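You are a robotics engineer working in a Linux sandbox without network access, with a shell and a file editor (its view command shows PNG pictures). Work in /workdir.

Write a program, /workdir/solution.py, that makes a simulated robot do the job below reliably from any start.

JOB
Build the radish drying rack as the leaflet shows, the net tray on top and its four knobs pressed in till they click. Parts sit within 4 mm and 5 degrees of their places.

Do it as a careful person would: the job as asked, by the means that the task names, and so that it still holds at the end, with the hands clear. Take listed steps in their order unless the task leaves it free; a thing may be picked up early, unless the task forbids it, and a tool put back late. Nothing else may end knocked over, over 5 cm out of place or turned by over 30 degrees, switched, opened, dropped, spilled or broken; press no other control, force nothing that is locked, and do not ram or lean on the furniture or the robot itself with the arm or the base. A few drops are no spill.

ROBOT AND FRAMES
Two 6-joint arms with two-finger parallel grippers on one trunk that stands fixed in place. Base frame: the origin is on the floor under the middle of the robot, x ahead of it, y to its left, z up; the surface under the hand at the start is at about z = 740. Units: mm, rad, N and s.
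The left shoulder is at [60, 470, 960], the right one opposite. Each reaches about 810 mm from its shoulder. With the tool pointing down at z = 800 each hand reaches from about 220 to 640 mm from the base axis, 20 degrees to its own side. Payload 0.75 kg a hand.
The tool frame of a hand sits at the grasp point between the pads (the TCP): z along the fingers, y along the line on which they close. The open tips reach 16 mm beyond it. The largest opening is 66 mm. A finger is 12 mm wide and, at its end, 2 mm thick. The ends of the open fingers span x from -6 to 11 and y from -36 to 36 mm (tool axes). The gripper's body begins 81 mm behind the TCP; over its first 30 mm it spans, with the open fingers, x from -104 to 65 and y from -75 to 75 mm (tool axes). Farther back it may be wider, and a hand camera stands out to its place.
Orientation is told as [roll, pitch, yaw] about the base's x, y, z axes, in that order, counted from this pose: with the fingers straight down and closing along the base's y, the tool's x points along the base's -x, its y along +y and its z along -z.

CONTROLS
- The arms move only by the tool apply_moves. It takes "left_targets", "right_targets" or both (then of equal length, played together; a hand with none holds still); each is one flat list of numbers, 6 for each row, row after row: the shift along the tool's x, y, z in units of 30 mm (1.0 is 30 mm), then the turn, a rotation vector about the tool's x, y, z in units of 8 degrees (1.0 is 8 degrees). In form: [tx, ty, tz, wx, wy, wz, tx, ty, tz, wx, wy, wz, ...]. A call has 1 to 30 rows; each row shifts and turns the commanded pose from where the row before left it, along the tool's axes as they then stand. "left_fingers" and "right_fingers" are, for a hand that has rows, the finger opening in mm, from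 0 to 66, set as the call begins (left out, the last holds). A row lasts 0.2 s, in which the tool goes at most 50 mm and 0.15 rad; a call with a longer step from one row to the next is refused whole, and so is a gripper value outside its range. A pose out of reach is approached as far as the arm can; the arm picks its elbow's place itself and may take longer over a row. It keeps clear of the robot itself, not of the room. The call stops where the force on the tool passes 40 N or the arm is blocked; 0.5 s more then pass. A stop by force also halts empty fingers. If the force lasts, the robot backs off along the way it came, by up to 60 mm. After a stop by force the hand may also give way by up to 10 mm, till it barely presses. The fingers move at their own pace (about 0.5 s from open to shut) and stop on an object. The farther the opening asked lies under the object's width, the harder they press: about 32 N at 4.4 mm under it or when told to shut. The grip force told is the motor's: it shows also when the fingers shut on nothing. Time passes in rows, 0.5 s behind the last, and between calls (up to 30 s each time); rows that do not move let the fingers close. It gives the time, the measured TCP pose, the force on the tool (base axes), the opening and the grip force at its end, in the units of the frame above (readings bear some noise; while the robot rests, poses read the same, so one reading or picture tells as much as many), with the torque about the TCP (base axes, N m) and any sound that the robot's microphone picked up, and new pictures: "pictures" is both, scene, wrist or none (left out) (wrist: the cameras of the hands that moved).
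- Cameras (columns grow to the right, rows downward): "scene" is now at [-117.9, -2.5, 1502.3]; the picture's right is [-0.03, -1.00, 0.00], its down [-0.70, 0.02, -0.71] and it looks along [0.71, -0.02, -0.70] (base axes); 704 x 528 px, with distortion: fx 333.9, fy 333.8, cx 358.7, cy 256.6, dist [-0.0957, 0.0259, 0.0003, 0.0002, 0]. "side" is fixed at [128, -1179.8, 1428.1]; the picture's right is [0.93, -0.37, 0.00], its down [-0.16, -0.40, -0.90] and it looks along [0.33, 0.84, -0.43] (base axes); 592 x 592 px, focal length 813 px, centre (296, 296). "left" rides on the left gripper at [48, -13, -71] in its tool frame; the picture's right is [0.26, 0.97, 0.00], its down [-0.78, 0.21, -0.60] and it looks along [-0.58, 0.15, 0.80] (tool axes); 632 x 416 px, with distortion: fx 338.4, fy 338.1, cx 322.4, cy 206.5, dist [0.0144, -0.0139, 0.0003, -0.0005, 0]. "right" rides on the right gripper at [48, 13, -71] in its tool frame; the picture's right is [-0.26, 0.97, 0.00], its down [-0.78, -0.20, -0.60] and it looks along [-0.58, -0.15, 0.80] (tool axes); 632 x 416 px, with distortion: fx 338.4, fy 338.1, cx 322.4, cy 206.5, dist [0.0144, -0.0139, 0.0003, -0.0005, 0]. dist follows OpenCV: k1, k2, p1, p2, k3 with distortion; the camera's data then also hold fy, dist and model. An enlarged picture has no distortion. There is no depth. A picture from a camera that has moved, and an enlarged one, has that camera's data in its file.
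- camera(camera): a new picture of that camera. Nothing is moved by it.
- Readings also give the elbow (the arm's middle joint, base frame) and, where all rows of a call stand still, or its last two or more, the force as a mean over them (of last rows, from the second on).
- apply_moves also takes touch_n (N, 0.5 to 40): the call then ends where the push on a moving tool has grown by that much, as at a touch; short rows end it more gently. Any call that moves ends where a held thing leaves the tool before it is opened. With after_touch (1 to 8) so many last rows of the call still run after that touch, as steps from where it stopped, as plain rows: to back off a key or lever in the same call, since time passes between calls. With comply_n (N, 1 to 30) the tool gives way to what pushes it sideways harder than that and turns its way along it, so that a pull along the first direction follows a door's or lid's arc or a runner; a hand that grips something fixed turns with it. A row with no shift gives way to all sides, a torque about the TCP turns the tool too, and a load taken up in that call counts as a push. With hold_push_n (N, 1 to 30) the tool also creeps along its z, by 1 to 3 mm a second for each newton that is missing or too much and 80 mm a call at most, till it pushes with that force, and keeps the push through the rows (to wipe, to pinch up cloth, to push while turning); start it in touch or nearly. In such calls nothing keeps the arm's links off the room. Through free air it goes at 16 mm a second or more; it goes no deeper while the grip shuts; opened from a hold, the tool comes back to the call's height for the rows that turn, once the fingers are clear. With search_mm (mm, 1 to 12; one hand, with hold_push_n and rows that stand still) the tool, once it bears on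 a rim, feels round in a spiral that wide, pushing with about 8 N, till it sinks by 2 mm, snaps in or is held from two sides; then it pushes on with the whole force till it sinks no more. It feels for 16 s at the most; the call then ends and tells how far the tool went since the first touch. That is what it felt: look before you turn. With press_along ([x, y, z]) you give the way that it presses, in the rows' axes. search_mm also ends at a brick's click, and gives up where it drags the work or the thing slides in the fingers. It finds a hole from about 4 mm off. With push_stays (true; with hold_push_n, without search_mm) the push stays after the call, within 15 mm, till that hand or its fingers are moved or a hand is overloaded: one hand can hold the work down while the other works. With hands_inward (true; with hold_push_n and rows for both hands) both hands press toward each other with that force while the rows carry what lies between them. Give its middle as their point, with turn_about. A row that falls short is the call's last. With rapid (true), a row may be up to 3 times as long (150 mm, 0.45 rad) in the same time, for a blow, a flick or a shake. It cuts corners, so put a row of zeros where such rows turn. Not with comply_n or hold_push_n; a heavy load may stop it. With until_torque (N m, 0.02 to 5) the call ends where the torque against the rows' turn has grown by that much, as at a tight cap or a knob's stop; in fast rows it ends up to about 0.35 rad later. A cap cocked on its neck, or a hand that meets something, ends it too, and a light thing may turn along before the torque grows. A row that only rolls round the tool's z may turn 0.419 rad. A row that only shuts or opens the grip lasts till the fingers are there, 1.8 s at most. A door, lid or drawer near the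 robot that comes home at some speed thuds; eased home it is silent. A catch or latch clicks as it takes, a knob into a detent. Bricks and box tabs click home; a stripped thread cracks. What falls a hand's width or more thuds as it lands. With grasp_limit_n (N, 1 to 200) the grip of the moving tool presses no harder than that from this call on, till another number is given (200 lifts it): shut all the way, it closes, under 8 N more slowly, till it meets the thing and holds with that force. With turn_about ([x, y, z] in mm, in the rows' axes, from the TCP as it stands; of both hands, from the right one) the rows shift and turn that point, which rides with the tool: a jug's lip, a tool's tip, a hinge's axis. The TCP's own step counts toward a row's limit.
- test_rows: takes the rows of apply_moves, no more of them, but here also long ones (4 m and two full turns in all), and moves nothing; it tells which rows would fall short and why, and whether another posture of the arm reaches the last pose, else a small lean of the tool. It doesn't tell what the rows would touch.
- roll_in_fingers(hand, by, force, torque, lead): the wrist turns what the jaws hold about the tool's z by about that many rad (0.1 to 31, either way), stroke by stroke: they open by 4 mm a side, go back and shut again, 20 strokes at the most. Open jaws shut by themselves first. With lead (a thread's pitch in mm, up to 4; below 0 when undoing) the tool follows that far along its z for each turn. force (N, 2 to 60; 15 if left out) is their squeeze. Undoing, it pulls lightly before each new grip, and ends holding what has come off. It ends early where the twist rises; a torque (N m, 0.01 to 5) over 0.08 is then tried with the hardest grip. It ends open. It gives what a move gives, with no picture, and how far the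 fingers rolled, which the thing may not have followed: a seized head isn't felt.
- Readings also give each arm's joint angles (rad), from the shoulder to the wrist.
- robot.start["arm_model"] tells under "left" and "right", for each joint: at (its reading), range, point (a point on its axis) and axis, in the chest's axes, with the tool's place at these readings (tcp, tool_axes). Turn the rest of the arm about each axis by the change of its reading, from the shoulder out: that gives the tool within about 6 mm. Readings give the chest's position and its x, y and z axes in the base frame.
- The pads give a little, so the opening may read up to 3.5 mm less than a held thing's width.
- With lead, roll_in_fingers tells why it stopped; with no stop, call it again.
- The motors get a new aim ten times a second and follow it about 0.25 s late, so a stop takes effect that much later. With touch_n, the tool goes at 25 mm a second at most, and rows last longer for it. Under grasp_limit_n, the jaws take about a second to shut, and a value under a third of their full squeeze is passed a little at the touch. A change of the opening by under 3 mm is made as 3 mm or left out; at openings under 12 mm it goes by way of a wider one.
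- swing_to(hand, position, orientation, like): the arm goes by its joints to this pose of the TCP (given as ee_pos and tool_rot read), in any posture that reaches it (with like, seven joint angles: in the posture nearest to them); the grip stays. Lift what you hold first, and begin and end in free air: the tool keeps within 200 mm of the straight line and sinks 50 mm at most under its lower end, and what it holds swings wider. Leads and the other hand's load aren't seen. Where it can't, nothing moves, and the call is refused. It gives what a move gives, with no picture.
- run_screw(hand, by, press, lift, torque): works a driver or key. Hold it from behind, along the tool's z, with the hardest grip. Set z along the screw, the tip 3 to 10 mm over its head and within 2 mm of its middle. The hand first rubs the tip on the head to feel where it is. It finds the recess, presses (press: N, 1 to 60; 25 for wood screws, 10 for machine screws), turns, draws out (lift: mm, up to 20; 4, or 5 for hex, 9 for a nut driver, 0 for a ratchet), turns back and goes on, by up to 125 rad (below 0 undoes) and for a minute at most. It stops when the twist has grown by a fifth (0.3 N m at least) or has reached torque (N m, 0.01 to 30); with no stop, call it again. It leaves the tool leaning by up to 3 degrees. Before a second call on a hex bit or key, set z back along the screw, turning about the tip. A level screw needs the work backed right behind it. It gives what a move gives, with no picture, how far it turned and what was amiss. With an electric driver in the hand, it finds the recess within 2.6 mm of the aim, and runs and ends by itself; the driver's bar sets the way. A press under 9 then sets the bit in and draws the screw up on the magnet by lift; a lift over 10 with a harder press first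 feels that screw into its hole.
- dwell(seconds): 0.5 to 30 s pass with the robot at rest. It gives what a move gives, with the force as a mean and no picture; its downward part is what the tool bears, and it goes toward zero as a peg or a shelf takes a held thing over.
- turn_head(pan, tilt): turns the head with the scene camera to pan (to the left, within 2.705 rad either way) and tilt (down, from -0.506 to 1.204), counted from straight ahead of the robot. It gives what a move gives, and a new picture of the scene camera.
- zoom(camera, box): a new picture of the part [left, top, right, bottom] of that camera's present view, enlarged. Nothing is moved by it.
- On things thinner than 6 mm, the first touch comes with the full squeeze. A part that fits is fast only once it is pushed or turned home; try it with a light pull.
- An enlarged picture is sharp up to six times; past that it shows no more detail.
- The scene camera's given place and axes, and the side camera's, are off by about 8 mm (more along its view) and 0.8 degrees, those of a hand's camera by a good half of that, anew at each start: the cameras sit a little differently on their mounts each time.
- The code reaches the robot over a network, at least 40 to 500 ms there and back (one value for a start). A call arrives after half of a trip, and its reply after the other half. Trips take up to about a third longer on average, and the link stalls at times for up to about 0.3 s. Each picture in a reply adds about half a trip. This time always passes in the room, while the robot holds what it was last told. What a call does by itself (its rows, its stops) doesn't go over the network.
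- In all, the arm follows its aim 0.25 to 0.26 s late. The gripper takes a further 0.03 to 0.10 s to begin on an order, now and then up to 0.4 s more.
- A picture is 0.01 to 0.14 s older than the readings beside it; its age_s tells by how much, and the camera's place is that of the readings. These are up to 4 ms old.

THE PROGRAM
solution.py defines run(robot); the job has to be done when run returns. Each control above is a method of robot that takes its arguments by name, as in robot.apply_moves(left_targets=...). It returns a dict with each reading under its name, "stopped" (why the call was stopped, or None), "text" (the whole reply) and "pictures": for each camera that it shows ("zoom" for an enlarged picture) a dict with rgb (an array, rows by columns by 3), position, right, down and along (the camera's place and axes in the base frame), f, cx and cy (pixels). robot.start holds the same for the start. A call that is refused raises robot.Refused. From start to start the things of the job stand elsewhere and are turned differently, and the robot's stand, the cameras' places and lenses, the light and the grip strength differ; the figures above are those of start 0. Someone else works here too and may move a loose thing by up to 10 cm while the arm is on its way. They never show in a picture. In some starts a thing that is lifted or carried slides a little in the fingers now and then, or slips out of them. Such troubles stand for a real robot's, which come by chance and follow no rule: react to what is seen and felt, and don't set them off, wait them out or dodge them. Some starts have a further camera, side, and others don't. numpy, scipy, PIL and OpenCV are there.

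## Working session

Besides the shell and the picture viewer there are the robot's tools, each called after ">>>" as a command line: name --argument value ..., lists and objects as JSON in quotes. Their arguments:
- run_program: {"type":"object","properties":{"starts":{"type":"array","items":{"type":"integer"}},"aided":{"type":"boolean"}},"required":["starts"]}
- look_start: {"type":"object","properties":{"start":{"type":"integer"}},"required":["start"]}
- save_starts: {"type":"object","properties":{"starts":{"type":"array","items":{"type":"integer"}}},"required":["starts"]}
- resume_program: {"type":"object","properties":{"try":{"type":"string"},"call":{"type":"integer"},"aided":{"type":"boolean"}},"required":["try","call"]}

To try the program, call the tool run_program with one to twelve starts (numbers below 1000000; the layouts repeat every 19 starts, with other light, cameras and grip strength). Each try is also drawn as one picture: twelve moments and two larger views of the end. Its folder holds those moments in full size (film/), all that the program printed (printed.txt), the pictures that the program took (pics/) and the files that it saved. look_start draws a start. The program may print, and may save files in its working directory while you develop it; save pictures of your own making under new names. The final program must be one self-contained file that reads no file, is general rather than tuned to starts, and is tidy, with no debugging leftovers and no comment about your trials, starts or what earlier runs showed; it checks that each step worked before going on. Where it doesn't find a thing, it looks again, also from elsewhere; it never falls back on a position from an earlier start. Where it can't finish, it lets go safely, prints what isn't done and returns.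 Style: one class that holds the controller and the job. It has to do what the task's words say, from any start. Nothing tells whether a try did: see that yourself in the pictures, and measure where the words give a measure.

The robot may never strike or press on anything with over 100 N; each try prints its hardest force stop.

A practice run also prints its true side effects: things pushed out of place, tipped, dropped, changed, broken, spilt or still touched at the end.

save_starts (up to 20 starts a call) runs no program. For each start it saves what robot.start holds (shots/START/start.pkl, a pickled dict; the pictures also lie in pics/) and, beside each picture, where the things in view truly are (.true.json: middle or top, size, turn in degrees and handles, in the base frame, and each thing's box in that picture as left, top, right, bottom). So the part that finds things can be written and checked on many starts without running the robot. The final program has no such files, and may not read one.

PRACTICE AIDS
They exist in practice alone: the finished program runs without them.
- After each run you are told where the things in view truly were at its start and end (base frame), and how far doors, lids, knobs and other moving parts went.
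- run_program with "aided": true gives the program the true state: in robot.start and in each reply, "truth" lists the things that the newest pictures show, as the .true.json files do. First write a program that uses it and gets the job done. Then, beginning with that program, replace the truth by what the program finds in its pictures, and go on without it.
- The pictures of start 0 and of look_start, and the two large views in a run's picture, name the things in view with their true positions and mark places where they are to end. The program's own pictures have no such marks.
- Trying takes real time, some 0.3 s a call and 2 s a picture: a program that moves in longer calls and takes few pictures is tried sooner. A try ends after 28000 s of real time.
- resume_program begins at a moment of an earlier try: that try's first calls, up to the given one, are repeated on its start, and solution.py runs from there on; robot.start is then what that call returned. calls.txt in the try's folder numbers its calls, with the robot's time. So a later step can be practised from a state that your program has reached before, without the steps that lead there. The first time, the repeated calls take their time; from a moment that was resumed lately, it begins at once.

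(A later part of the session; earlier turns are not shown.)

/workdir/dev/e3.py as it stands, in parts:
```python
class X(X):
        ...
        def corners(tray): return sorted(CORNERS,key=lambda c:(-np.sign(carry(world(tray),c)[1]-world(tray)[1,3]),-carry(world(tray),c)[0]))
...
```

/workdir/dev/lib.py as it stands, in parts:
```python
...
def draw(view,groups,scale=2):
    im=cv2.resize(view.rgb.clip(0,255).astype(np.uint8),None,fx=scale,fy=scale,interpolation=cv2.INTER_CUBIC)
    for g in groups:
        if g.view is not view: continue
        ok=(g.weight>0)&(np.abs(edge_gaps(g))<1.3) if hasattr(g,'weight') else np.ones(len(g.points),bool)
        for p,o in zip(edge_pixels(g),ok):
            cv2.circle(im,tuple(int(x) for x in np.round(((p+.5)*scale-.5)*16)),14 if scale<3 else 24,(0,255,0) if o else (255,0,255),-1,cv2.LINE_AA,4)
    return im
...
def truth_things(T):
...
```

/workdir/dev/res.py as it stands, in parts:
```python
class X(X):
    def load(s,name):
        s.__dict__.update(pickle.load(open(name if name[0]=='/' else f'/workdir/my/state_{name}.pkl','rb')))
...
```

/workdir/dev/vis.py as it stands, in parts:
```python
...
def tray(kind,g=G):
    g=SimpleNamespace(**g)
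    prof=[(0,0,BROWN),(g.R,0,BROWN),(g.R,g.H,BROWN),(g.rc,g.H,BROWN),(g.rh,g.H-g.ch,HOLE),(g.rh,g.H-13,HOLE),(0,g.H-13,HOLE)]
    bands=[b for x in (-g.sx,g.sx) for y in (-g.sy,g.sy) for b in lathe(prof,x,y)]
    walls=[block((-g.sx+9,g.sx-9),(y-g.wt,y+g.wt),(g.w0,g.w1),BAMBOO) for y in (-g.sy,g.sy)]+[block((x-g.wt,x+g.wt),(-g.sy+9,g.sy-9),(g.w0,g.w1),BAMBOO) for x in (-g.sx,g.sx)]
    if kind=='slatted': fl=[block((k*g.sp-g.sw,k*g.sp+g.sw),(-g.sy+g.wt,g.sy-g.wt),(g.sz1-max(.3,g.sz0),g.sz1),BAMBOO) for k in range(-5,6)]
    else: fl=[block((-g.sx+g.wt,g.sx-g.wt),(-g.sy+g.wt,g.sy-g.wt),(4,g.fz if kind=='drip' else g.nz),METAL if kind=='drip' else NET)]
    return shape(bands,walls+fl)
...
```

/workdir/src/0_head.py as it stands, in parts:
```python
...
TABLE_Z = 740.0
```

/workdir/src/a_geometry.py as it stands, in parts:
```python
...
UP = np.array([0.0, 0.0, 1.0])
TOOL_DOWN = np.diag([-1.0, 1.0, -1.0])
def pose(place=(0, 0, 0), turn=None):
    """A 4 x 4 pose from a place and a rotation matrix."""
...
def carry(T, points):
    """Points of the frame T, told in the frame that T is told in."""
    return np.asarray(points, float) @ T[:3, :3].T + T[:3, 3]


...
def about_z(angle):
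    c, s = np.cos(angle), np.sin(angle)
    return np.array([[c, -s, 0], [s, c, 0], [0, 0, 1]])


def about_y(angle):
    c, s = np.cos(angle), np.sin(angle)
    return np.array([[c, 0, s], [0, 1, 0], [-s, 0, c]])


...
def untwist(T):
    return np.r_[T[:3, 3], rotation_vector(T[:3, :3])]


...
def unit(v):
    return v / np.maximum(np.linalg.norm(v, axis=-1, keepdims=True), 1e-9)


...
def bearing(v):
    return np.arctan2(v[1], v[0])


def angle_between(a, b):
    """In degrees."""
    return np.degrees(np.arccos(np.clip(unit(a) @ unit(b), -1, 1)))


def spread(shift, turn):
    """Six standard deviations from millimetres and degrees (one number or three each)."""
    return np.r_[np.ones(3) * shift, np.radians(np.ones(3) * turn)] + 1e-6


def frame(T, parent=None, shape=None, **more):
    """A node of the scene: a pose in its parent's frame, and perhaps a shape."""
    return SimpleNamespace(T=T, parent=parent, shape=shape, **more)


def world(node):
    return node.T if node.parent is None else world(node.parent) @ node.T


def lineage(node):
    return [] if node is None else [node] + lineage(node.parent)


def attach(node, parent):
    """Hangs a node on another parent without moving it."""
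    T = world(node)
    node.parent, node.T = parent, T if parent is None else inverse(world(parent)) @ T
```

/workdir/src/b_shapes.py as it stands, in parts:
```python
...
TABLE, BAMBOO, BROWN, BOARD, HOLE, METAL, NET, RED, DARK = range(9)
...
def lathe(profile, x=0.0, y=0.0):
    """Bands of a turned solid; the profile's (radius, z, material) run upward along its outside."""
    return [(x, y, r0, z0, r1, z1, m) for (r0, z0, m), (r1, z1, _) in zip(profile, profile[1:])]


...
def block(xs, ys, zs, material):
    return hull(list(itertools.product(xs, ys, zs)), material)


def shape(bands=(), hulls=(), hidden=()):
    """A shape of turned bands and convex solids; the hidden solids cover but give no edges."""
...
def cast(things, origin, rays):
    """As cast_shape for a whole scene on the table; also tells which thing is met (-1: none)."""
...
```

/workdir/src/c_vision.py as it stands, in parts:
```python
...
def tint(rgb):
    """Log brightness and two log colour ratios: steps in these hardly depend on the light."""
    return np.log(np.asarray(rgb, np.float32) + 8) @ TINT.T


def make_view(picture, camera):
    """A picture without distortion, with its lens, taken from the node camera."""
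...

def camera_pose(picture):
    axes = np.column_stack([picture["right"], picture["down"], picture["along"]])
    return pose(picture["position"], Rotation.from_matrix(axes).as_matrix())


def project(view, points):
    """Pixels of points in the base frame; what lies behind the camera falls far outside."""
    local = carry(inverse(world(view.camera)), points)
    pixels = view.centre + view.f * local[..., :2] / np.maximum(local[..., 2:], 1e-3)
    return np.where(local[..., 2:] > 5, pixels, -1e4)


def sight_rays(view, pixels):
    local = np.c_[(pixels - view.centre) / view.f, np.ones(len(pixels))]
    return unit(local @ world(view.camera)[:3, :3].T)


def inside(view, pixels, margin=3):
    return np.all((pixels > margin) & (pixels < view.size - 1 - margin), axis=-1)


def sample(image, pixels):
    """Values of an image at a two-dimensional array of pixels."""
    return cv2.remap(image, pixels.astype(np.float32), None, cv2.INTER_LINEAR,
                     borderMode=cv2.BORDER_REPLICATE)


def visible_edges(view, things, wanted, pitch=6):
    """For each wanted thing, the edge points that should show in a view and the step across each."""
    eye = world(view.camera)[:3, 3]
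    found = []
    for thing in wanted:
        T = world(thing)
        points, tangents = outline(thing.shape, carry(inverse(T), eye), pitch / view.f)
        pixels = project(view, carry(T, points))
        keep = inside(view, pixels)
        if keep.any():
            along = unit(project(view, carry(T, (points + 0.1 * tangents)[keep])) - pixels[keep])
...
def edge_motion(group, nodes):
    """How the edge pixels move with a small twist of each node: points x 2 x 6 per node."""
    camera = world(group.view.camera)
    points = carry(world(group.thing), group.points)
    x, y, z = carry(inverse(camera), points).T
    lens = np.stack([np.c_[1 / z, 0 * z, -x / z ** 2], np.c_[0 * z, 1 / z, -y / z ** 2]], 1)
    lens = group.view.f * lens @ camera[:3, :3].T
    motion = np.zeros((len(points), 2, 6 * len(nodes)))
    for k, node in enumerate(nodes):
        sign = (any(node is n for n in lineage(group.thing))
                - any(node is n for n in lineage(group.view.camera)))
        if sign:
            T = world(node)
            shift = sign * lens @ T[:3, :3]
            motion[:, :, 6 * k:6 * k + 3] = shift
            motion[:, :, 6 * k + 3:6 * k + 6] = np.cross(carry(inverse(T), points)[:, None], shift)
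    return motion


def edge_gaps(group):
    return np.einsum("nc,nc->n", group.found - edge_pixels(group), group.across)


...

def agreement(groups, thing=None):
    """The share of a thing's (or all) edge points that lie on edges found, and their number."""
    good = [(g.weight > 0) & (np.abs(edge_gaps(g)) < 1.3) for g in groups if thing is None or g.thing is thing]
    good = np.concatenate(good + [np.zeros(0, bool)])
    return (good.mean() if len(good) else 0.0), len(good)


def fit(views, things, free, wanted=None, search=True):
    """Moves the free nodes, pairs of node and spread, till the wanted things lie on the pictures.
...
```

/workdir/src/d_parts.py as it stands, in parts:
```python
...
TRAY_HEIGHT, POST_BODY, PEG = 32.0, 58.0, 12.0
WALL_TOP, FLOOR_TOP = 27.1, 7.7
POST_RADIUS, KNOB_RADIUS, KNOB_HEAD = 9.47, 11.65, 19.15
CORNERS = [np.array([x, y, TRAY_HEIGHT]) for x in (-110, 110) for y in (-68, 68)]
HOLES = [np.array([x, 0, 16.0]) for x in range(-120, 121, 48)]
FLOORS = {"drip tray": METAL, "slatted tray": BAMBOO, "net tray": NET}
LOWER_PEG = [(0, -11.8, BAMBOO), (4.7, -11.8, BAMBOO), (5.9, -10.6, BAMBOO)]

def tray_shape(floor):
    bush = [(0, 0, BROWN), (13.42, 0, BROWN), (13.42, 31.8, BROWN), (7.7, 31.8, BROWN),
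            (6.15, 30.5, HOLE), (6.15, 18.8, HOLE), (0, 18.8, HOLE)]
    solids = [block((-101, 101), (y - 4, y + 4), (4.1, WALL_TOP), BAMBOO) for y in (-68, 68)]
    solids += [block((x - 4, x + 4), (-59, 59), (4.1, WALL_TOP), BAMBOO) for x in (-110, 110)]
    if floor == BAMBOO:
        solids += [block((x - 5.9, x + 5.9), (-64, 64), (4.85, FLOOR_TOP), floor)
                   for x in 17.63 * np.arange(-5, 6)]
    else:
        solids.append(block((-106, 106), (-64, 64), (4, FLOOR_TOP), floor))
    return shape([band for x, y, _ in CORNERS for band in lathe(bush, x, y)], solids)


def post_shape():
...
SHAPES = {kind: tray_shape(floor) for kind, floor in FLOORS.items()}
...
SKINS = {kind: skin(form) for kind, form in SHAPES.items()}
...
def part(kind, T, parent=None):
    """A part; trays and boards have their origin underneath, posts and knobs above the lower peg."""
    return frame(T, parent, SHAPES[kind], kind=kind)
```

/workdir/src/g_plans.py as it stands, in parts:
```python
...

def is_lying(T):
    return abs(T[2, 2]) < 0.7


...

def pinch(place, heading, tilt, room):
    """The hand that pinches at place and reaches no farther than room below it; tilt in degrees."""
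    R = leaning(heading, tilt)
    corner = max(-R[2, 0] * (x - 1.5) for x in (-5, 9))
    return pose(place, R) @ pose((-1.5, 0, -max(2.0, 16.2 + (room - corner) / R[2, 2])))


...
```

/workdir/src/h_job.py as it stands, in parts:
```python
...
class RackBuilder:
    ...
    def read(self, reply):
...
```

>>> run_program --starts '[1,3]' --aided true

```text
start 1: the program ran to its end; ended at 10 s after 6 calls; force stops 0; side effects: none; picture: runs/021_start1/film.png
truly, at the start (base frame, mm): drip tray middle [592.0, -52.0, 756.0], turned 73.0 degrees; slatted tray middle [666.0, 328.0, 756.0], turned 61.0 degrees; net tray middle [525.0, -505.0, 756.0], turned -72.0 degrees; bamboo post middle [486.0, 127.0, 785.0], turned -90.0 degrees; bamboo post middle [486.0, -267.0, 785.0], turned -90.0 degrees; bamboo post middle [534.0, 127.0, 785.0], turned -90.0 degrees; bamboo post middle [534.0, -267.0, 785.0], turned -90.0 degrees; bamboo post middle [582.0, 127.0, 785.0], turned -90.0 degrees; bamboo post middle [582.0, -267.0, 785.0], turned -90.0 degrees; bamboo post middle [630.0, 127.0, 785.0], turned -90.0 degrees; bamboo post middle [630.0, -267.0, 785.0], turned -90.0 degrees; corner knob middle [365.0, -60.0, 752.0], turned -105.0 degrees; corner knob middle [461.0, -310.0, 752.0], turned 130.0 degrees; corner knob middle [443.0, 60.0, 752.0], turned -88.0 degrees; corner knob middle [426.0, -148.0, 752.0], turned 107.0 degrees; peg board middle [510.0, -267.0, 748.0], turned -90.0 degrees
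truly, at the end (base frame, mm): drip tray middle [592.0, -52.0, 756.0], turned 73.0 degrees; slatted tray middle [666.0, 328.0, 756.0], turned 61.0 degrees; net tray middle [525.0, -505.0, 756.0], turned -72.0 degrees; bamboo post middle [486.0, 127.0, 785.0], turned -90.0 degrees; bamboo post middle [486.0, -267.0, 785.0], turned -90.0 degrees; bamboo post middle [534.0, 127.0, 785.0], turned -90.0 degrees; bamboo post middle [534.0, -267.0, 785.0], turned -90.0 degrees; bamboo post middle [582.0, 127.0, 785.0], turned -90.0 degrees; bamboo post middle [582.0, -267.0, 785.0], turned -90.0 degrees; bamboo post middle [630.0, 127.0, 785.0], turned -90.0 degrees; bamboo post middle [630.0, -267.0, 785.0], turned -90.0 degrees; corner knob middle [365.0, -60.0, 752.0], turned -105.0 degrees; corner knob middle [461.0, -310.0, 752.0], turned 130.0 degrees; corner knob middle [443.0, 60.0, 752.0], turned -88.0 degrees; corner knob middle [426.0, -148.0, 752.0], turned 107.0 degrees

start 3: the program ran to its end; ended at 14 s after 6 calls; force stops 0; side effects: none; picture: runs/021_start3/film.png
truly, at the start (base frame, mm): drip tray middle [469.0, 99.0, 756.0], turned 6.0 degrees; slatted tray middle [549.0, 465.0, 756.0], turned -86.0 degrees; net tray middle [492.0, -373.0, 756.0], turned 33.0 degrees; bamboo post middle [377.0, 260.0, 785.0], turned -101.0 degrees; bamboo post middle [468.0, -137.0, 785.0], turned -93.0 degrees; bamboo post middle [424.0, 251.0, 785.0], turned -101.0 degrees; bamboo post middle [516.0, -140.0, 785.0], turned -93.0 degrees; bamboo post middle [471.0, 241.0, 785.0], turned -101.0 degrees; bamboo post middle [564.0, -142.0, 785.0], turned -93.0 degrees; bamboo post middle [518.0, 232.0, 785.0], turned -101.0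 degrees; bamboo post middle [612.0, -145.0, 785.0], turned -93.0 degrees; corner knob middle [367.0, -79.0, 752.0], turned -89.0 degrees; corner knob middle [288.0, -74.0, 752.0], turned -129.0 degrees; corner knob middle [690.0, 209.0, 752.0], turned -28.0 degrees; corner knob middle [514.0, -57.0, 752.0], turned -160.0 degrees; peg board middle [400.0, 255.0, 748.0], turned -101.0 degrees
truly, at the end (base frame, mm): drip tray middle [469.0, 99.0, 756.0], turned 6.0 degrees; slatted tray middle [549.0, 465.0, 756.0], turned -86.0 degrees; net tray middle [492.0, -373.0, 756.0], turned 33.0 degrees; bamboo post middle [377.0, 260.0, 785.0], turned -101.0 degrees; bamboo post middle [468.0, -137.0, 785.0], turned -93.0 degrees; bamboo post middle [424.0, 251.0, 785.0], turned -101.0 degrees; bamboo post middle [516.0, -140.0, 785.0], turned -93.0 degrees; bamboo post middle [471.0, 241.0, 785.0], turned -101.0 degrees; bamboo post middle [564.0, -142.0, 785.0], turned -93.0 degrees; bamboo post middle [518.0, 232.0, 785.0], turned -101.0 degrees; bamboo post middle [612.0, -145.0, 785.0], turned -93.0 degrees; corner knob middle [367.0, -79.0, 752.0], turned -89.0 degrees; corner knob middle [288.0, -74.0, 752.0], turned -129.0 degrees; corner knob middle [690.0, 209.0, 752.0], turned -28.0 degrees; corner knob middle [514.0, -57.0, 752.0], turned -160.0 degrees
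```

```bash
cd /workdir && cat runs/021_start1/dbg.txt runs/021_start3/dbg.txt | cut -c1-700
```

```text
{'position': array([-121.8,   -0.1, 1496.1]), 'right': array([-0., -1.,  0.]), 'down': array([-0.8,  0. , -0.7]), 'along': array([ 0.7, -0. , -0.8]), 'f': 359.4, 'cx': 358.7, 'cy': 256.6, 'fy': 359.3, 'dist': array([-0.1,  0. ,  0. ,  0. ,  0. ]), 'model': 'radial', 'age_s': 0.04}
[  5.2 165.9] [704.  380.2]
[  0.  159.9] [244.1 386.2] (525, 704, 3) {'position': array([-121.8,   -0.1, 1496.1]), 'right': array([-0., -1.,  0.]), 'down': array([-0.8,  0. , -0.7]), 'along': array([ 0.7, -0. , -0.8]), 'f': 763.3, 'cx': 852.0, 'cy': 225.7, 'age_s': 0.021} 2.12 times; it has an f, cx and cy of its own
[232.1 159.9] [477.1 386.2] (525, 704, 3) {'position': array([-121.8,   -0.1, 1496.1]), 'right': array([-0., -1.,  0.]), 'down': array([-0.8,  0. , -0.7]), 'along': array([ 0.7, -0. , -0.8]), 'f': 813.0, 'cx': 361.9, 'cy': 224.9, 'age_s': 0.048} 2.26 times; it has an f, cx and cy of its own
[465.1 159.9] [704.  386.2] (525, 704, 3) {'position': array([-121.8,   -0.1, 1496.1]), 'right': array([-0., -1.,  0.]), 'down': array([-0.8,  0. , -0.7]), 'along': array([ 0.7, -0. , -0.8]), 'f': 766.6, 'cx': -151.9, 'cy': 225.5, 'age_s': 0.028} 2.13 times; it has an f, cx and cy of its own
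{'position': array([-121.8,   -0. , 1496.1]), 'right': array([-0., -1.,  0.]), 'down': array([-0.8,  0. , -0.7]), 'along': array([ 0.7, -0. , -0.8]), 'f': 351.9, 'cx': 358.7, 'cy': 256.6, 'fy': 351.8, 'dist': array([-0.1,  0. ,  0. ,  0. ,  0. ]), 'model': 'radial', 'age_s': 0.03}
[ 12.8 167.9] [704.  377.5]
[  6.8 161.9] [249.2 383.5] (525, 704, 3) {'position': array([-121.8,   -0. , 1496.1]), 'right': array([-0., -1.,  0.]), 'down': array([-0.8,  0. , -0.7]), 'along': array([ 0.7, -0. , -0.8]), 'f': 763.9, 'cx': 870.9, 'cy': 226.0, 'age_s': 0.049} 2.17 times; it has an f, cx and cy of its own
[237.2 161.9] [479.6 383.5] (525, 704, 3) {'position': array([-121.8,   -0. , 1496.1]), 'right': array([-0., -1.,  0.]), 'down': array([-0.8,  0. , -0.7]), 'along': array([ 0.7, -0. , -0.8]), 'f': 814.0, 'cx': 353.7, 'cy': 225.4, 'age_s': 0.047} 2.31 times; it has an f, cx and cy of its own
[467.6 161.9] [704.  383.5] (525, 704, 3) {'position': array([-121.8,   -0. , 1496.1]), 'right': array([-0., -1.,  0.]), 'down': array([-0.8,  0. , -0.7]), 'along': array([ 0.7, -0. , -0.8]), 'f': 765.9, 'cx': -169.5, 'cy': 226.0, 'age_s': 0.049} 2.18 times; it has an f, cx and cy of its own
```

```bash
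cd /workdir && python - <<'EOF'
import re
p='src/a_geometry.py';s=open(p).read()
s=s.replace('''    """A node of the scene: a pose in its parent's frame, and perhaps a shape."""
    return SimpleNamespace(T=T, parent=parent, shape=shape, **more)''','''    """A node of the scene, equal only to itself: a pose in its parent's frame, and perhaps a shape."""
    return SimpleNamespace(identity=object(), T=T, parent=parent, shape=shape, **more)''')
s=s.replace('''def attach(node, parent):''','''def family(nodes, elder):
    """Of these nodes, the elder and all that it bears."""
    return [node for node in nodes if elder in lineage(node)]


def place_of(node):
    return world(node)[:3, 3]


def attach(node, parent):''')
open(p,'w').write(s)
p='src/c_vision.py';s=open(p).read()
s=s.replace('''        sign = (any(node is n for n in lineage(group.thing))
                - any(node is n for n in lineage(group.view.camera)))
''','''        sign = (node in lineage(group.thing)) - (node in lineage(group.view.camera))
''')
s=s.replace('''def camera_pose(picture):''','''def stitch(tiles):
    """One picture from enlarged pictures of the same camera."""
    f = max(tile["f"] for tile in tiles)
    spans = [(np.array([(0, 0), tile["rgb"].shape[1::-1]]) - (tile["cx"], tile["cy"])) * f / tile["f"] for tile in tiles]
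    low, high = np.min(spans, (0, 1)), np.max(spans, (0, 1))
    size = (high - low).astype(int)
    rgb = np.zeros((size[1], size[0], 3), np.uint8)
    for tile, (corner, _) in zip(tiles, spans):
        scale = f / tile["f"]
        warp = np.c_[scale * np.eye(2), corner - low + (scale - 1) / 2]
        cv2.warpAffine(np.ascontiguousarray(tile["rgb"]), warp, tuple(size), rgb, borderMode=cv2.BORDER_TRANSPARENT)
    return {"rgb": rgb, "f": f, "cx": -low[0], "cy": -low[1]}


def camera_pose(picture):''')
s=s.replace("eye = world(view.camera)[:3, 3]","eye = place_of(view.camera)")
s=s.replace('''def agreement(groups, thing=None):
    """The share of a thing's (or all) edge points that lie on edges found, and their number."""
    good = [(g.weight > 0) & (np.abs(edge_gaps(g)) < 1.3) for g in groups if thing is None or g.thing is thing]
''','''def agreement(groups, things=None):
    """The share of these things' (or all) edge points that lie on edges found, and their number."""
    good = [(g.weight > 0) & (np.abs(edge_gaps(g)) < 1.3) for g in groups if things is None or g.thing in things]
''')
open(p,'w').write(s)
p='src/d_parts.py';s=open(p).read()
s=s.replace('''WALL_TOP, FLOOR_TOP''','''TIER = TRAY_HEIGHT + POST_BODY
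WALL_TOP, FLOOR_TOP''',1)
s=s.replace('''LOWER_PEG =''','''TRAYS = list(FLOORS)
WIDTHS = {"post": 2 * POST_RADIUS, "knob": 2 * KNOB_RADIUS} | dict.fromkeys(TRAYS, 8.0)
LOWER_PEG =''',1)
s=s.rstrip('\n')+'''


def of_kind(things, *kinds):
    return [thing for thing in things if thing.kind in kinds]


def fastener(tray):
    """The kind of part that goes into a tray's corners."""
    return "knob" if tray.kind == TRAYS[-1] else "post"


def rack(T, tiers):
    """The parts of a rack that stands at T and is built up to so many trays, the top one last."""
    things = [part(TRAYS[0], T)]
    for kind in TRAYS[1:tiers]:
        below = things[-1]
        things += [part("post", pose(corner), below) for corner in CORNERS] + [part(kind, pose(TIER * UP), below)]
    return things


def laid(place, heading):
    """The pose of a post or knob that lies with its top toward heading."""
    return pose(place, about_z(heading) @ about_y(np.pi / 2))


def is_lying(thing):
    return abs(world(thing)[2, 2]) < 0.7


def leeway(thing, shift, turn):
    """The spread of a thing that may have shifted and turned on what it rests on."""
    return spread((0, shift, shift), (4 * turn, 0, 0)) if is_lying(thing) else spread((shift, shift, 0), (0, 0, turn))


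'''
open(p,'w').write(s)
p='src/g_plans.py';s=open(p).read()
s=re.sub(r'WIDTHS = .*\n','',s)
s=s[:s.index('def is_lying')]+s[s.index('def pinch'):]
s=s.replace('is_lying(T)','is_lying(thing)')
open(p,'w').write(s)
EOF
cat > src/dd_search.py <<'EOF'
# ---------------------------------------------------------------- finding the parts

CELL = 4.0
PLAN = np.stack(np.meshgrid(np.arange(170, 960, CELL), np.arange(-800, 801, CELL), indexing="ij"), -1)
MIDDLE = (np.abs(PLAN[..., 0] - 520) < 240) & (np.abs(PLAN[..., 1]) < 520)
LOOKS = np.array([(0, 0, 0), (-0.1, 0.35, 0.5), (-0.25, 0.46, 0.42), (-0.3, 0.42, 0.28), (-0.6, 0.5, 0.45),
                  (0.05, 0.17, 0.12), (-0.15, -0.41, 0.46), (-0.25, 1.0, 0.16), (-0.55, 0.17, 0.12)], np.float32)
LOOK_SPREAD = np.array([0.25, 0.11, 0.1], np.float32)
WOOD = [BAMBOO, BROWN, BOARD, HOLE]


def plan_pixels(view, height):
    """Where the cells of the plan, at a height above the table, lie in a view."""
    return project(view, np.dstack([PLAN, np.full(PLAN.shape[:2], TABLE_Z + height)]))


def balance(view):
    """Adds to a view its tints, told against the table's."""
    looks, pixels = tint(cv2.GaussianBlur(view.rgb, (0, 0), 0.8)), plan_pixels(view, 0)
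    middle = sample(looks, pixels)[MIDDLE & inside(view, pixels)]
    bluer = middle[:, 1:].sum(1) <= np.percentile(middle[:, 1:].sum(1), 50)
    view.looks = looks - np.median(middle[bluer], axis=0)
    return view


def materials_at(view, pixels):
    """For each of an array of pixels, the share in which it looks like each material."""
    gaps = (((sample(view.looks, pixels)[:, :, None] - LOOKS) / LOOK_SPREAD) ** 2).sum(-1)
    shares = np.exp((gaps.min(-1, keepdims=True) - gaps) / 2)
    return shares / shares.sum(-1, keepdims=True) * inside(view, pixels)[..., None]


def table_cells(view):
    """The cells of the plan that show the bare table, and all that lie on the table."""
    bare = materials_at(view, plan_pixels(view, 0))[..., TABLE] > 0.5
    _, patches = cv2.connectedComponents(grown(~grown(~bare, 10), 10).astype(np.uint8))
    top = np.isin(patches, patches[MIDDLE]) & (patches > 0)
    rim = cv2.convexHull(np.argwhere(top)[:, ::-1].astype(np.int32))
    return bare, cv2.fillConvexPoly(np.zeros(top.shape, np.uint8), rim, 1) > 0


def grown(mask, by, cell=CELL):
    return cv2.distanceTransform((~mask).astype(np.uint8), cv2.DIST_L2, 3) * cell <= by


def covered(view, things, height):
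    """The cells of the plan that these things cover in the view."""
    rays = sight_rays(view, plan_pixels(view, height).reshape(-1, 2))
    return (cast(things, place_of(view.camera), rays)[3] >= 0).reshape(PLAN.shape[:2])


def material_plan(view, things, height):
    """The materials' shares at a height above the table, apart from these things."""
    return materials_at(view, plan_pixels(view, height)) * ~covered(view, things, height)[..., None]


def best_outline(layers, table):
    """The pose on the table that best fits a pattern of rectangular bands, each (plan, outer, inner half sizes)."""
    cells = np.stack(np.meshgrid(*[CELL * np.arange(-46, 47)] * 2, indexing="ij"), -1)
    best = (-np.inf, None)
    for angle in np.radians(np.arange(-90, 90, 5)):
        local, score = np.abs(cells @ about_z(angle)[:2, :2]), 10.0 * table
        for plan, outer, inner in layers:
            band = (np.all(local < outer, -1) & ~np.all(local < inner, -1)).astype(np.float32)
            score += cv2.filter2D(plan.astype(np.float32), -1, band / band.sum(), borderType=cv2.BORDER_CONSTANT)
        place = PLAN.reshape(-1, 2)[score.argmax()]
        best = max(best, (score.max(), pose((*place, TABLE_Z), about_z(angle))), key=lambda b: b[0])
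    return best[1]


def seek_tray(view, things, table, kind, height):
    """The likeliest pose on the table above which this tray stands at a height."""
    plan = material_plan(view, things, height + 22)
    wood = plan[..., [BAMBOO, BROWN]].sum(-1)
    floor = plan[..., {METAL: [METAL, DARK], BAMBOO: WOOD, NET: [NET]}[FLOORS[kind]]].sum(-1)
    return best_outline([(wood, (115, 73), (105, 63)), (floor, (92, 50), 0), (-0.4 * wood, (148, 106), (138, 96))], table)


def seek_board(view, things, table):
    plan = material_plan(view, things, 16)
    wood = plan[..., WOOD].sum(-1) - 0.5 * plan[..., BAMBOO]
    return best_outline([(wood, (142, 19), 0), (0.5 * (plan[..., TABLE] - wood), (168, 46), (156, 34))], table)


def likeliest(view, things, guesses):
    """Of guesses, each a list of things, the one that makes the scene most like the view."""
    extent = np.concatenate([project(view, carry(world(t), SKINS[t.kind])) for guess in guesses for t in guess])
    low, high = extent.min(0).clip(0, view.size), extent.max(0).clip(0, view.size) + 1
    step = max(1.5, np.sqrt(np.prod(high - low) / 6000))
    pixels = np.mgrid[low[0]:high[0]:step, low[1]:high[1]:step].reshape(2, -1).T
    eye, rays = place_of(view.camera), sight_rays(view, pixels)
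    seen = sample(view.looks, pixels[None])[0]
    depth, behind, _, _ = cast(things, eye, rays)
    misses = []
    for guess in guesses:
        reach, material, _, owner = cast(guess, eye, rays)
        material = np.where((owner >= 0) & (reach < depth + 3), material, behind)
        misses.append(np.minimum((((seen - LOOKS[material]) / LOOK_SPREAD) ** 2).sum(1), 16).sum())
    return guesses[int(np.argmin(misses))]


def borne_out(view, things, guess):
    """Draws a guess, whose first thing bears the others, onto the view; tells whether its edges are there."""
    groups, _ = fit([view], things + guess, [(guess[0], leeway(guess[0], 6, 3))], wanted=guess)
    share, count = agreement(groups)
    return share > 0.55 and count > 8


def occupants(view, things, holder, kind, seats):
    """The posts or knobs that stand in a holder's seats."""
    guesses = [part(kind, pose(seat), holder) for seat in seats]
    present = list(guesses)
    for guess in sorted(guesses, key=lambda g: -place_of(g)[0]) * 2:
        present = [other for other in present if other is not guess]
        present += likeliest(view, things + present, [[], [guess]])
    return present


def find_trays(view, table, kinds):
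    """The trays of these kinds: stacked as far as the rack is built, with all that stands in it, or loose."""
    things = []
    for tier, kind in reversed(list(enumerate(TRAYS))):
        if kind not in kinds or of_kind(things, kind):
            continue
        guesses = [[part(kind, seek_tray(view, things, table, kind, 0))]]
        if tier:
            guesses.append(rack(seek_tray(view, things, table, kind, tier * TIER), tier + 1))
        guesses = [guess for guess in guesses if borne_out(view, things, guess)]
        if guesses:
            found = likeliest(view, things, guesses)
            things += found
            if found[0].kind == TRAYS[0]:
                things += occupants(view, things, found[-1], fastener(found[-1]), CORNERS)
    return things


def find_board(view, things, table):
    """One more peg board with its posts, or nothing."""
    T, guesses = seek_board(view, things, table), [[]]
    for shift in (0, -48, 48):
        board = part("board", T @ pose((shift, 0, 0)))
        guess = [board] + occupants(view, things + [board], board, "post", HOLES)
        if borne_out(view, things, guess):
            guesses.append([board] + occupants(view, things + [board], board, "post", HOLES))
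    return likeliest(view, things, guesses) if guesses[1:] else []


def strange_patches(view, things, materials, least):
    """Rays to the patches of these materials, over least mm², that the things do not account for; largest first."""
    eye = place_of(view.camera)
    step = 3.0 * view.f / (1.3 * (eye[2] - TABLE_Z))
    pixels = np.mgrid[0:view.size[0]:step, 0:view.size[1]:step].T
    expected = cast(things, eye, sight_rays(view, pixels.reshape(-1, 2)))[1].reshape(pixels.shape[:2])
    strange = materials_at(view, pixels)[..., materials].sum(-1) > 0.6
    strange &= ~grown(np.isin(expected, materials), 4.5, 3.0)
    _, _, stats, centres = cv2.connectedComponentsWithStats(strange.astype(np.uint8))
    areas = 9 * stats[:, cv2.CC_STAT_AREA]
    return sight_rays(view, step * centres[[k for k in np.argsort(-areas) if k and least < areas[k] < 25 * least]])


def find_stray(view, things, table, kind):
    """One more post or knob that lies on the table, a tray or a board, or nothing."""
    materials, middle, least = ([RED], 7.0, 90) if kind == "knob" else (WOOD, POST_BODY / 2, 250)
    eye, radius = place_of(view.camera), WIDTHS[kind] / 2
    levels = {0, 16} | {round(place_of(tray)[2] - TABLE_Z + FLOOR_TOP) for tray in of_kind(things, *TRAYS)}
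    for ray in strange_patches(view, things, materials, least):
        guesses = [[]]
        for level in levels:
            place = eye + ray * (TABLE_Z + level + radius - eye[2]) / ray[2]
            below = cast(things, place, unit(np.array([(0.3, 0.2, -1), (-0.3, -0.2, -1), (0.2, -0.3, -1)])))[0].min()
            if np.abs(PLAN[table] - place[:2]).max(1).min() < CELL and below < 1.07 * radius + 5:
                guesses += [[part(kind, laid(place, heading) @ pose((0, 0, -middle)))]
                            for heading in np.radians(np.arange(0, 360, 20))]
                if kind == "knob":
                    guesses.append([part(kind, pose(place + (KNOB_HEAD - radius) * UP, TOOL_DOWN))])
        found = likeliest(view, things, guesses) if guesses[1:] else []
        if found and borne_out(view, things, found):
            return found
    return []


EOF
cat > my/s2.py <<'EOF'
import sys;sys.path.insert(0,'/workdir/dev')
from lib import *
_b=borne_out
def borne(view,things,guess):
    groups,_=fit([view],things+guess,[(guess[0],leeway(guess[0],6,3))],wanted=guess);sh,c=agreement(groups)
    if V: print('   ',guess[0].kind,len(guess),place_of(guess[0]).round(),f'{sh:.2f}',c)
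    return sh>.55 and c>8
import lib;lib.borne_out=borne
V='-v' in sys.argv
for run in [a for a in sys.argv[1:] if a!='-v']:
    L=pickle.load(open(f'/workdir/runs/{run}/log.pkl','rb'))
    tiles=[l[2]['pictures']['zoom'] for l in L if l[0]=='zoom'][:3];tr=truth_things([t for l in L for t in l[2].get('truth',[])])
    head=frame(camera_pose(tiles[0]));lens=frame(np.eye(4),head);t0=time.time()
    v=balance(make_view(stitch(tiles),lens));bare,table=table_cells(v);things=[]
    for k in TRAYS[::-1]: things.append(part(k,seek_tray(v,things,table,k,0)))
    for t in things: fit([v],things,[(t,spread((5,5,6),(1,1,3)))],wanted=[t]);t.T=pose((*t.T[:2,3],TABLE_Z),about_z(bearing(t.T[:,0])))
    for _ in range(2): g,l=fit([v],things,[(lens,spread(8,.8))]+[(t,leeway(t,15,3)) for t in things],search=False)
    print(run,'lens',untwist(lens.T)*[1,1,1,57,57,57],agreement(g),f'{time.time()-t0:.1f}s')
    bare,table=table_cells(v)
    things=find_trays(v,table,TRAYS)
    for _ in range(2): things+=find_board(v,things,table)
    for _ in range(5): things+=find_stray(v,things,table,'knob')
    things+=find_stray(v,things,table,'post')
    print({k:len(of_kind(things,k)) for k in SHAPES},f'{time.time()-t0:.1f}s')
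    g,l=fit([v],things,[(lens,spread(3,.3))]+[(t,leeway(t,5,2)) for t in things if t.parent is None],search=False)
    A=np.array([place_of(t) for t in things if t.kind!='board']);B=np.array([min((place_of(u) for u in of_kind(tr,t.kind)),key=lambda p:np.linalg.norm(p-place_of(t))) for t in things if t.kind!='board'])
    M=np.c_[np.tile(np.eye(2),(len(A),1)),np.c_[-A[:,1],A[:,0]-500].ravel()];x=np.linalg.lstsq(M,(B-A)[:,:2].ravel(),rcond=None)[0];res=((B-A)[:,:2].ravel()-M@x).reshape(-1,2)
    print(' rigid',x*[1,1,57],'res',np.linalg.norm(res,axis=1).round(1),agreement(g))
    print(' knob axes',[round(min(angle_between(t.T[:3,2],u.T[:3,2]) for u in of_kind(tr,'knob') if np.linalg.norm(place_of(u)-place_of(t))<30),0) for t in of_kind(things,'knob')])
    cv2.imwrite(f'/workdir/my/sv_{run}.jpg',draw(v,g,1)[...,::-1])
EOF
python my/s2.py -v 021_start1 021_start3
```

```text
021_start1 lens [ 1.93  0.64 -1.19  0.12 -0.23  0.39] (np.float64(0.7246653919694073), 1046) 2.0s
    net tray 1 [ 511. -505.  740.] 0.99 270
    drip tray 11 [ 351. -410.  740.] 0.06 824
    slatted tray 1 [659. 328. 740.] 0.44 488
    drip tray 6 [561. 303. 740.] 0.09 668
    drip tray 1 [582. -52. 740.] 0.97 288
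    board 5 [ 498. -267.  740.] 0.97 221
    board 4 [ 450. -266.  740.] 0.73 224
    board 6 [ 546. -267.  740.] 0.72 219
    board 5 [501. 128. 740.] 0.92 225
    board 4 [453. 128. 740.] 0.68 225
    board 5 [549. 127. 740.] 0.71 209
    knob 1 [354. -62. 752.] 0.93 43
    knob 1 [435.  57. 752.] 0.90 31
    knob 1 [ 446. -306.  752.] 0.89 37
    knob 1 [ 414. -143.  752.] 1.00 33
    knob 1 [ 881. -504.  752.] 0.42 19
    post 1 [ 766. -564.  749.] 0.12 32
    post 1 [ 743. -336.  749.] 0.03 36
    post 1 [ 731. -445.  749.] 0.00 34
    post 1 [ 741. -643.  749.] 0.00 27
{'drip tray': 1, 'slatted tray': 0, 'net tray': 1, 'post': 8, 'knob': 4, 'board': 2} 8.7s
 rigid [ 9.53 -0.62  0.5 ] res [0.8 0.2 0.2 0.2 0.2 0.2 0.4 0.4 0.4 0.4 0.3 0.8 0.2 0.4] (np.float64(0.9577221742881795), 1159)
 knob axes [np.float64(2.0), np.float64(2.0), np.float64(4.0), np.float64(3.0)]
021_start3 lens [ 0.03  1.69 -0.26  0.21  0.   -0.02] (np.float64(0.8137082601054482), 1138) 1.7s
    net tray 1 [ 485. -368.  740.] 0.97 299
    drip tray 11 [ 305. -276.  740.] 0.05 855
    slatted tray 1 [533. 471. 740.] 0.63 525
    drip tray 6 [444. 402. 740.] 0.08 736
    drip tray 1 [457. 104. 740.] 0.97 314
    board 5 [387. 260. 740.] 1.00 277
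    board 4 [340. 269. 740.] 0.80 262
    board 5 [434. 251. 740.] 0.84 269
    board 5 [ 483. -134.  740.] 0.90 214
    board 4 [ 435. -132.  740.] 0.61 223
    board 5 [ 530. -135.  740.] 0.70 193
    knob 1 [276. -75. 752.] 0.87 39
    knob 1 [358. -79. 752.] 0.91 34
    knob 1 [682. 215. 752.] 1.00 27
    knob 1 [500. -53. 752.] 0.91 33
    knob 1 [ 923. -190.  752.] 0.71 17
    post 1 [ 802. -272.  749.] 0.00 32
    post 1 [827. -51. 749.] 0.20 35
    post 1 [ 772. -349.  749.] 0.00 26
    post 1 [ 778. -166.  749.] 0.00 32
{'drip tray': 1, 'slatted tray': 1, 'net tray': 1, 'post': 8, 'knob': 5, 'board': 2} 9.1s
 rigid [-16.69   3.48  -2.36] res [ 39.8  15.3  26.8  22.3  22.7  23.2  23.8  32.3  32.5  32.7  33.   33.2  32.   20.   30.  415.7] (np.float64(0.8616422947131609), 1778)/workdir/src/dd_search.py:43: RuntimeWarning: overflow encountered in multiply
  return cv2.distanceTransform((~mask).astype(np.uint8), cv2.DIST_L2, 3) * cell <= by
Traceback (most recent call last):
  File "/workdir/my/s2.py", line 29, in <module>
    print(' knob axes',[round(min(angle_between(t.T[:3,2],u.T[:3,2]) for u in of_kind(tr,'knob') if np.linalg.norm(place_of(u)-place_of(t))<30),0) for t in of_kind(things,'knob')])
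                              ~~~^^^^^^^^^^^^^^^^^^^^^^^^^^^^^^^^^^^^^^^^^^^^^^^^^^^^^^^^^^^^^^^^^^^^^^^^^^^^^^^^^^^^^^^^^^^^^^^^^^^^^^^^^^^^^^
ValueError: min() iterable argument is empty
```

View /workdir/my/sv_021_start1.jpg

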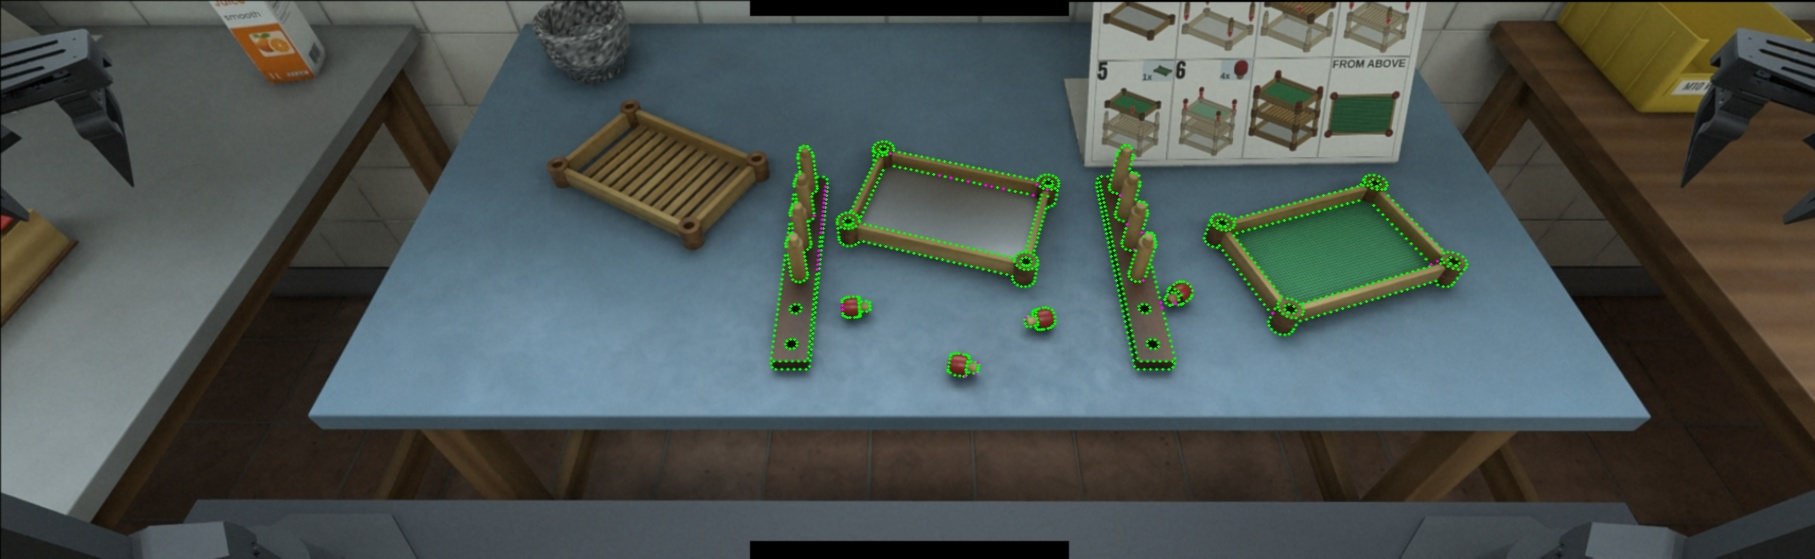

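```bash
cd /workdir && python - <<'EOF'
p='src/d_parts.py';s=open(p).read()
s=s.replace('''    else:
        solids.append(block((-106, 106), (-64, 64), (4, FLOOR_TOP), floor))
    return shape([band for x, y, _ in CORNERS for band in lathe(bush, x, y)], solids)''','''    else:
        solids.append(block((-106, 106), (-64, 64), (4, FLOOR_TOP), floor))
    shade = [block((-106, 106), (-64, 64), (4.2, 4.8), HOLE)] if floor == BAMBOO else []
    return shape([band for x, y, _ in CORNERS for band in lathe(bush, x, y)], solids, shade)''')
open(p,'w').write(s)
p='src/dd_search.py';s=open(p).read()
s=s.replace("cv2.DIST_L2, 3) * cell <= by","cv2.DIST_L2, 3) <= by / cell")
s=s.replace('''def material_plan(''','''def clutter(view, things, bare):
    """The cells of the plan that show something large besides the table and these things."""
    return grown(~grown(bare | covered(view, things, 0), 28), 28)


def material_plan(''')
open(p,'w').write(s)
p='my/s2.py';s=open(p).read()
s=s.replace("    for _ in range(5): things+=find_stray","    table&=~clutter(v,things,bare);cv2.imwrite('/workdir/my/a.png',(table*128+bare*100).astype(np.uint8)[::-1,::-1])\n    for _ in range(5): things+=find_stray")
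open(p,'w').write(s)
EOF
python my/s2.py -v 021_start1 021_start3 | grep -v board\ 
```

```text
021_start1 lens [ 1.97  0.69 -1.19  0.13 -0.24  0.4 ] (np.float64(0.9640776699029127), 1030) 1.9s
    net tray 1 [ 511. -505.  740.] 0.99 270
    drip tray 11 [ 346. -411.  740.] 0.05 838
    slatted tray 1 [659. 328. 740.] 0.95 472
    drip tray 6 [560. 301. 740.] 0.16 739
    drip tray 1 [582. -52. 740.] 0.97 288
    knob 1 [354. -62. 752.] 0.93 43
    knob 1 [435.  57. 752.] 0.87 38
    knob 1 [ 446. -306.  752.] 0.89 37
    knob 1 [ 414. -143.  752.] 1.00 33
{'drip tray': 1, 'slatted tray': 1, 'net tray': 1, 'post': 8, 'knob': 4, 'board': 2} 9.3s
 rigid [ 9.56 -0.71  0.47] res [0.8 0.8 0.2 0.3 0.3 0.3 0.3 0.3 0.3 0.3 0.3 0.3 0.9 0.2 0.4] (np.float64(0.9543491671807526), 1621)
 knob axes [np.float64(2.0), np.float64(3.0), np.float64(4.0), np.float64(3.0)]
021_start3 lens [-0.01  1.65 -0.26  0.21  0.01 -0.03] (np.float64(0.9548672566371681), 1130) 1.9s
    net tray 1 [ 485. -368.  740.] 0.97 299
    drip tray 11 [ 301. -278.  740.] 0.05 865
    slatted tray 1 [533. 471. 740.] 0.93 517
    drip tray 6 [444. 398. 740.] 0.13 786
    drip tray 1 [457. 104. 740.] 0.97 314
    knob 1 [276. -75. 752.] 0.87 39
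    knob 1 [358. -79. 752.] 0.91 34
    knob 1 [682. 215. 752.] 1.00 27
    knob 1 [500. -53. 752.] 0.91 33
{'drip tray': 1, 'slatted tray': 1, 'net tray': 1, 'post': 8, 'knob': 4, 'board': 2} 9.2s
 rigid [10.54 -5.48 -0.63] res [0.8 0.3 0.6 0.4 0.5 0.5 0.5 0.2 0.2 0.4 0.7 0.4 0.7 1.3 0.4] (np.float64(0.9532497149372862), 1754)
 knob axes [np.float64(2.0), np.float64(3.0), np.float64(5.0), np.float64(1.0)]
```

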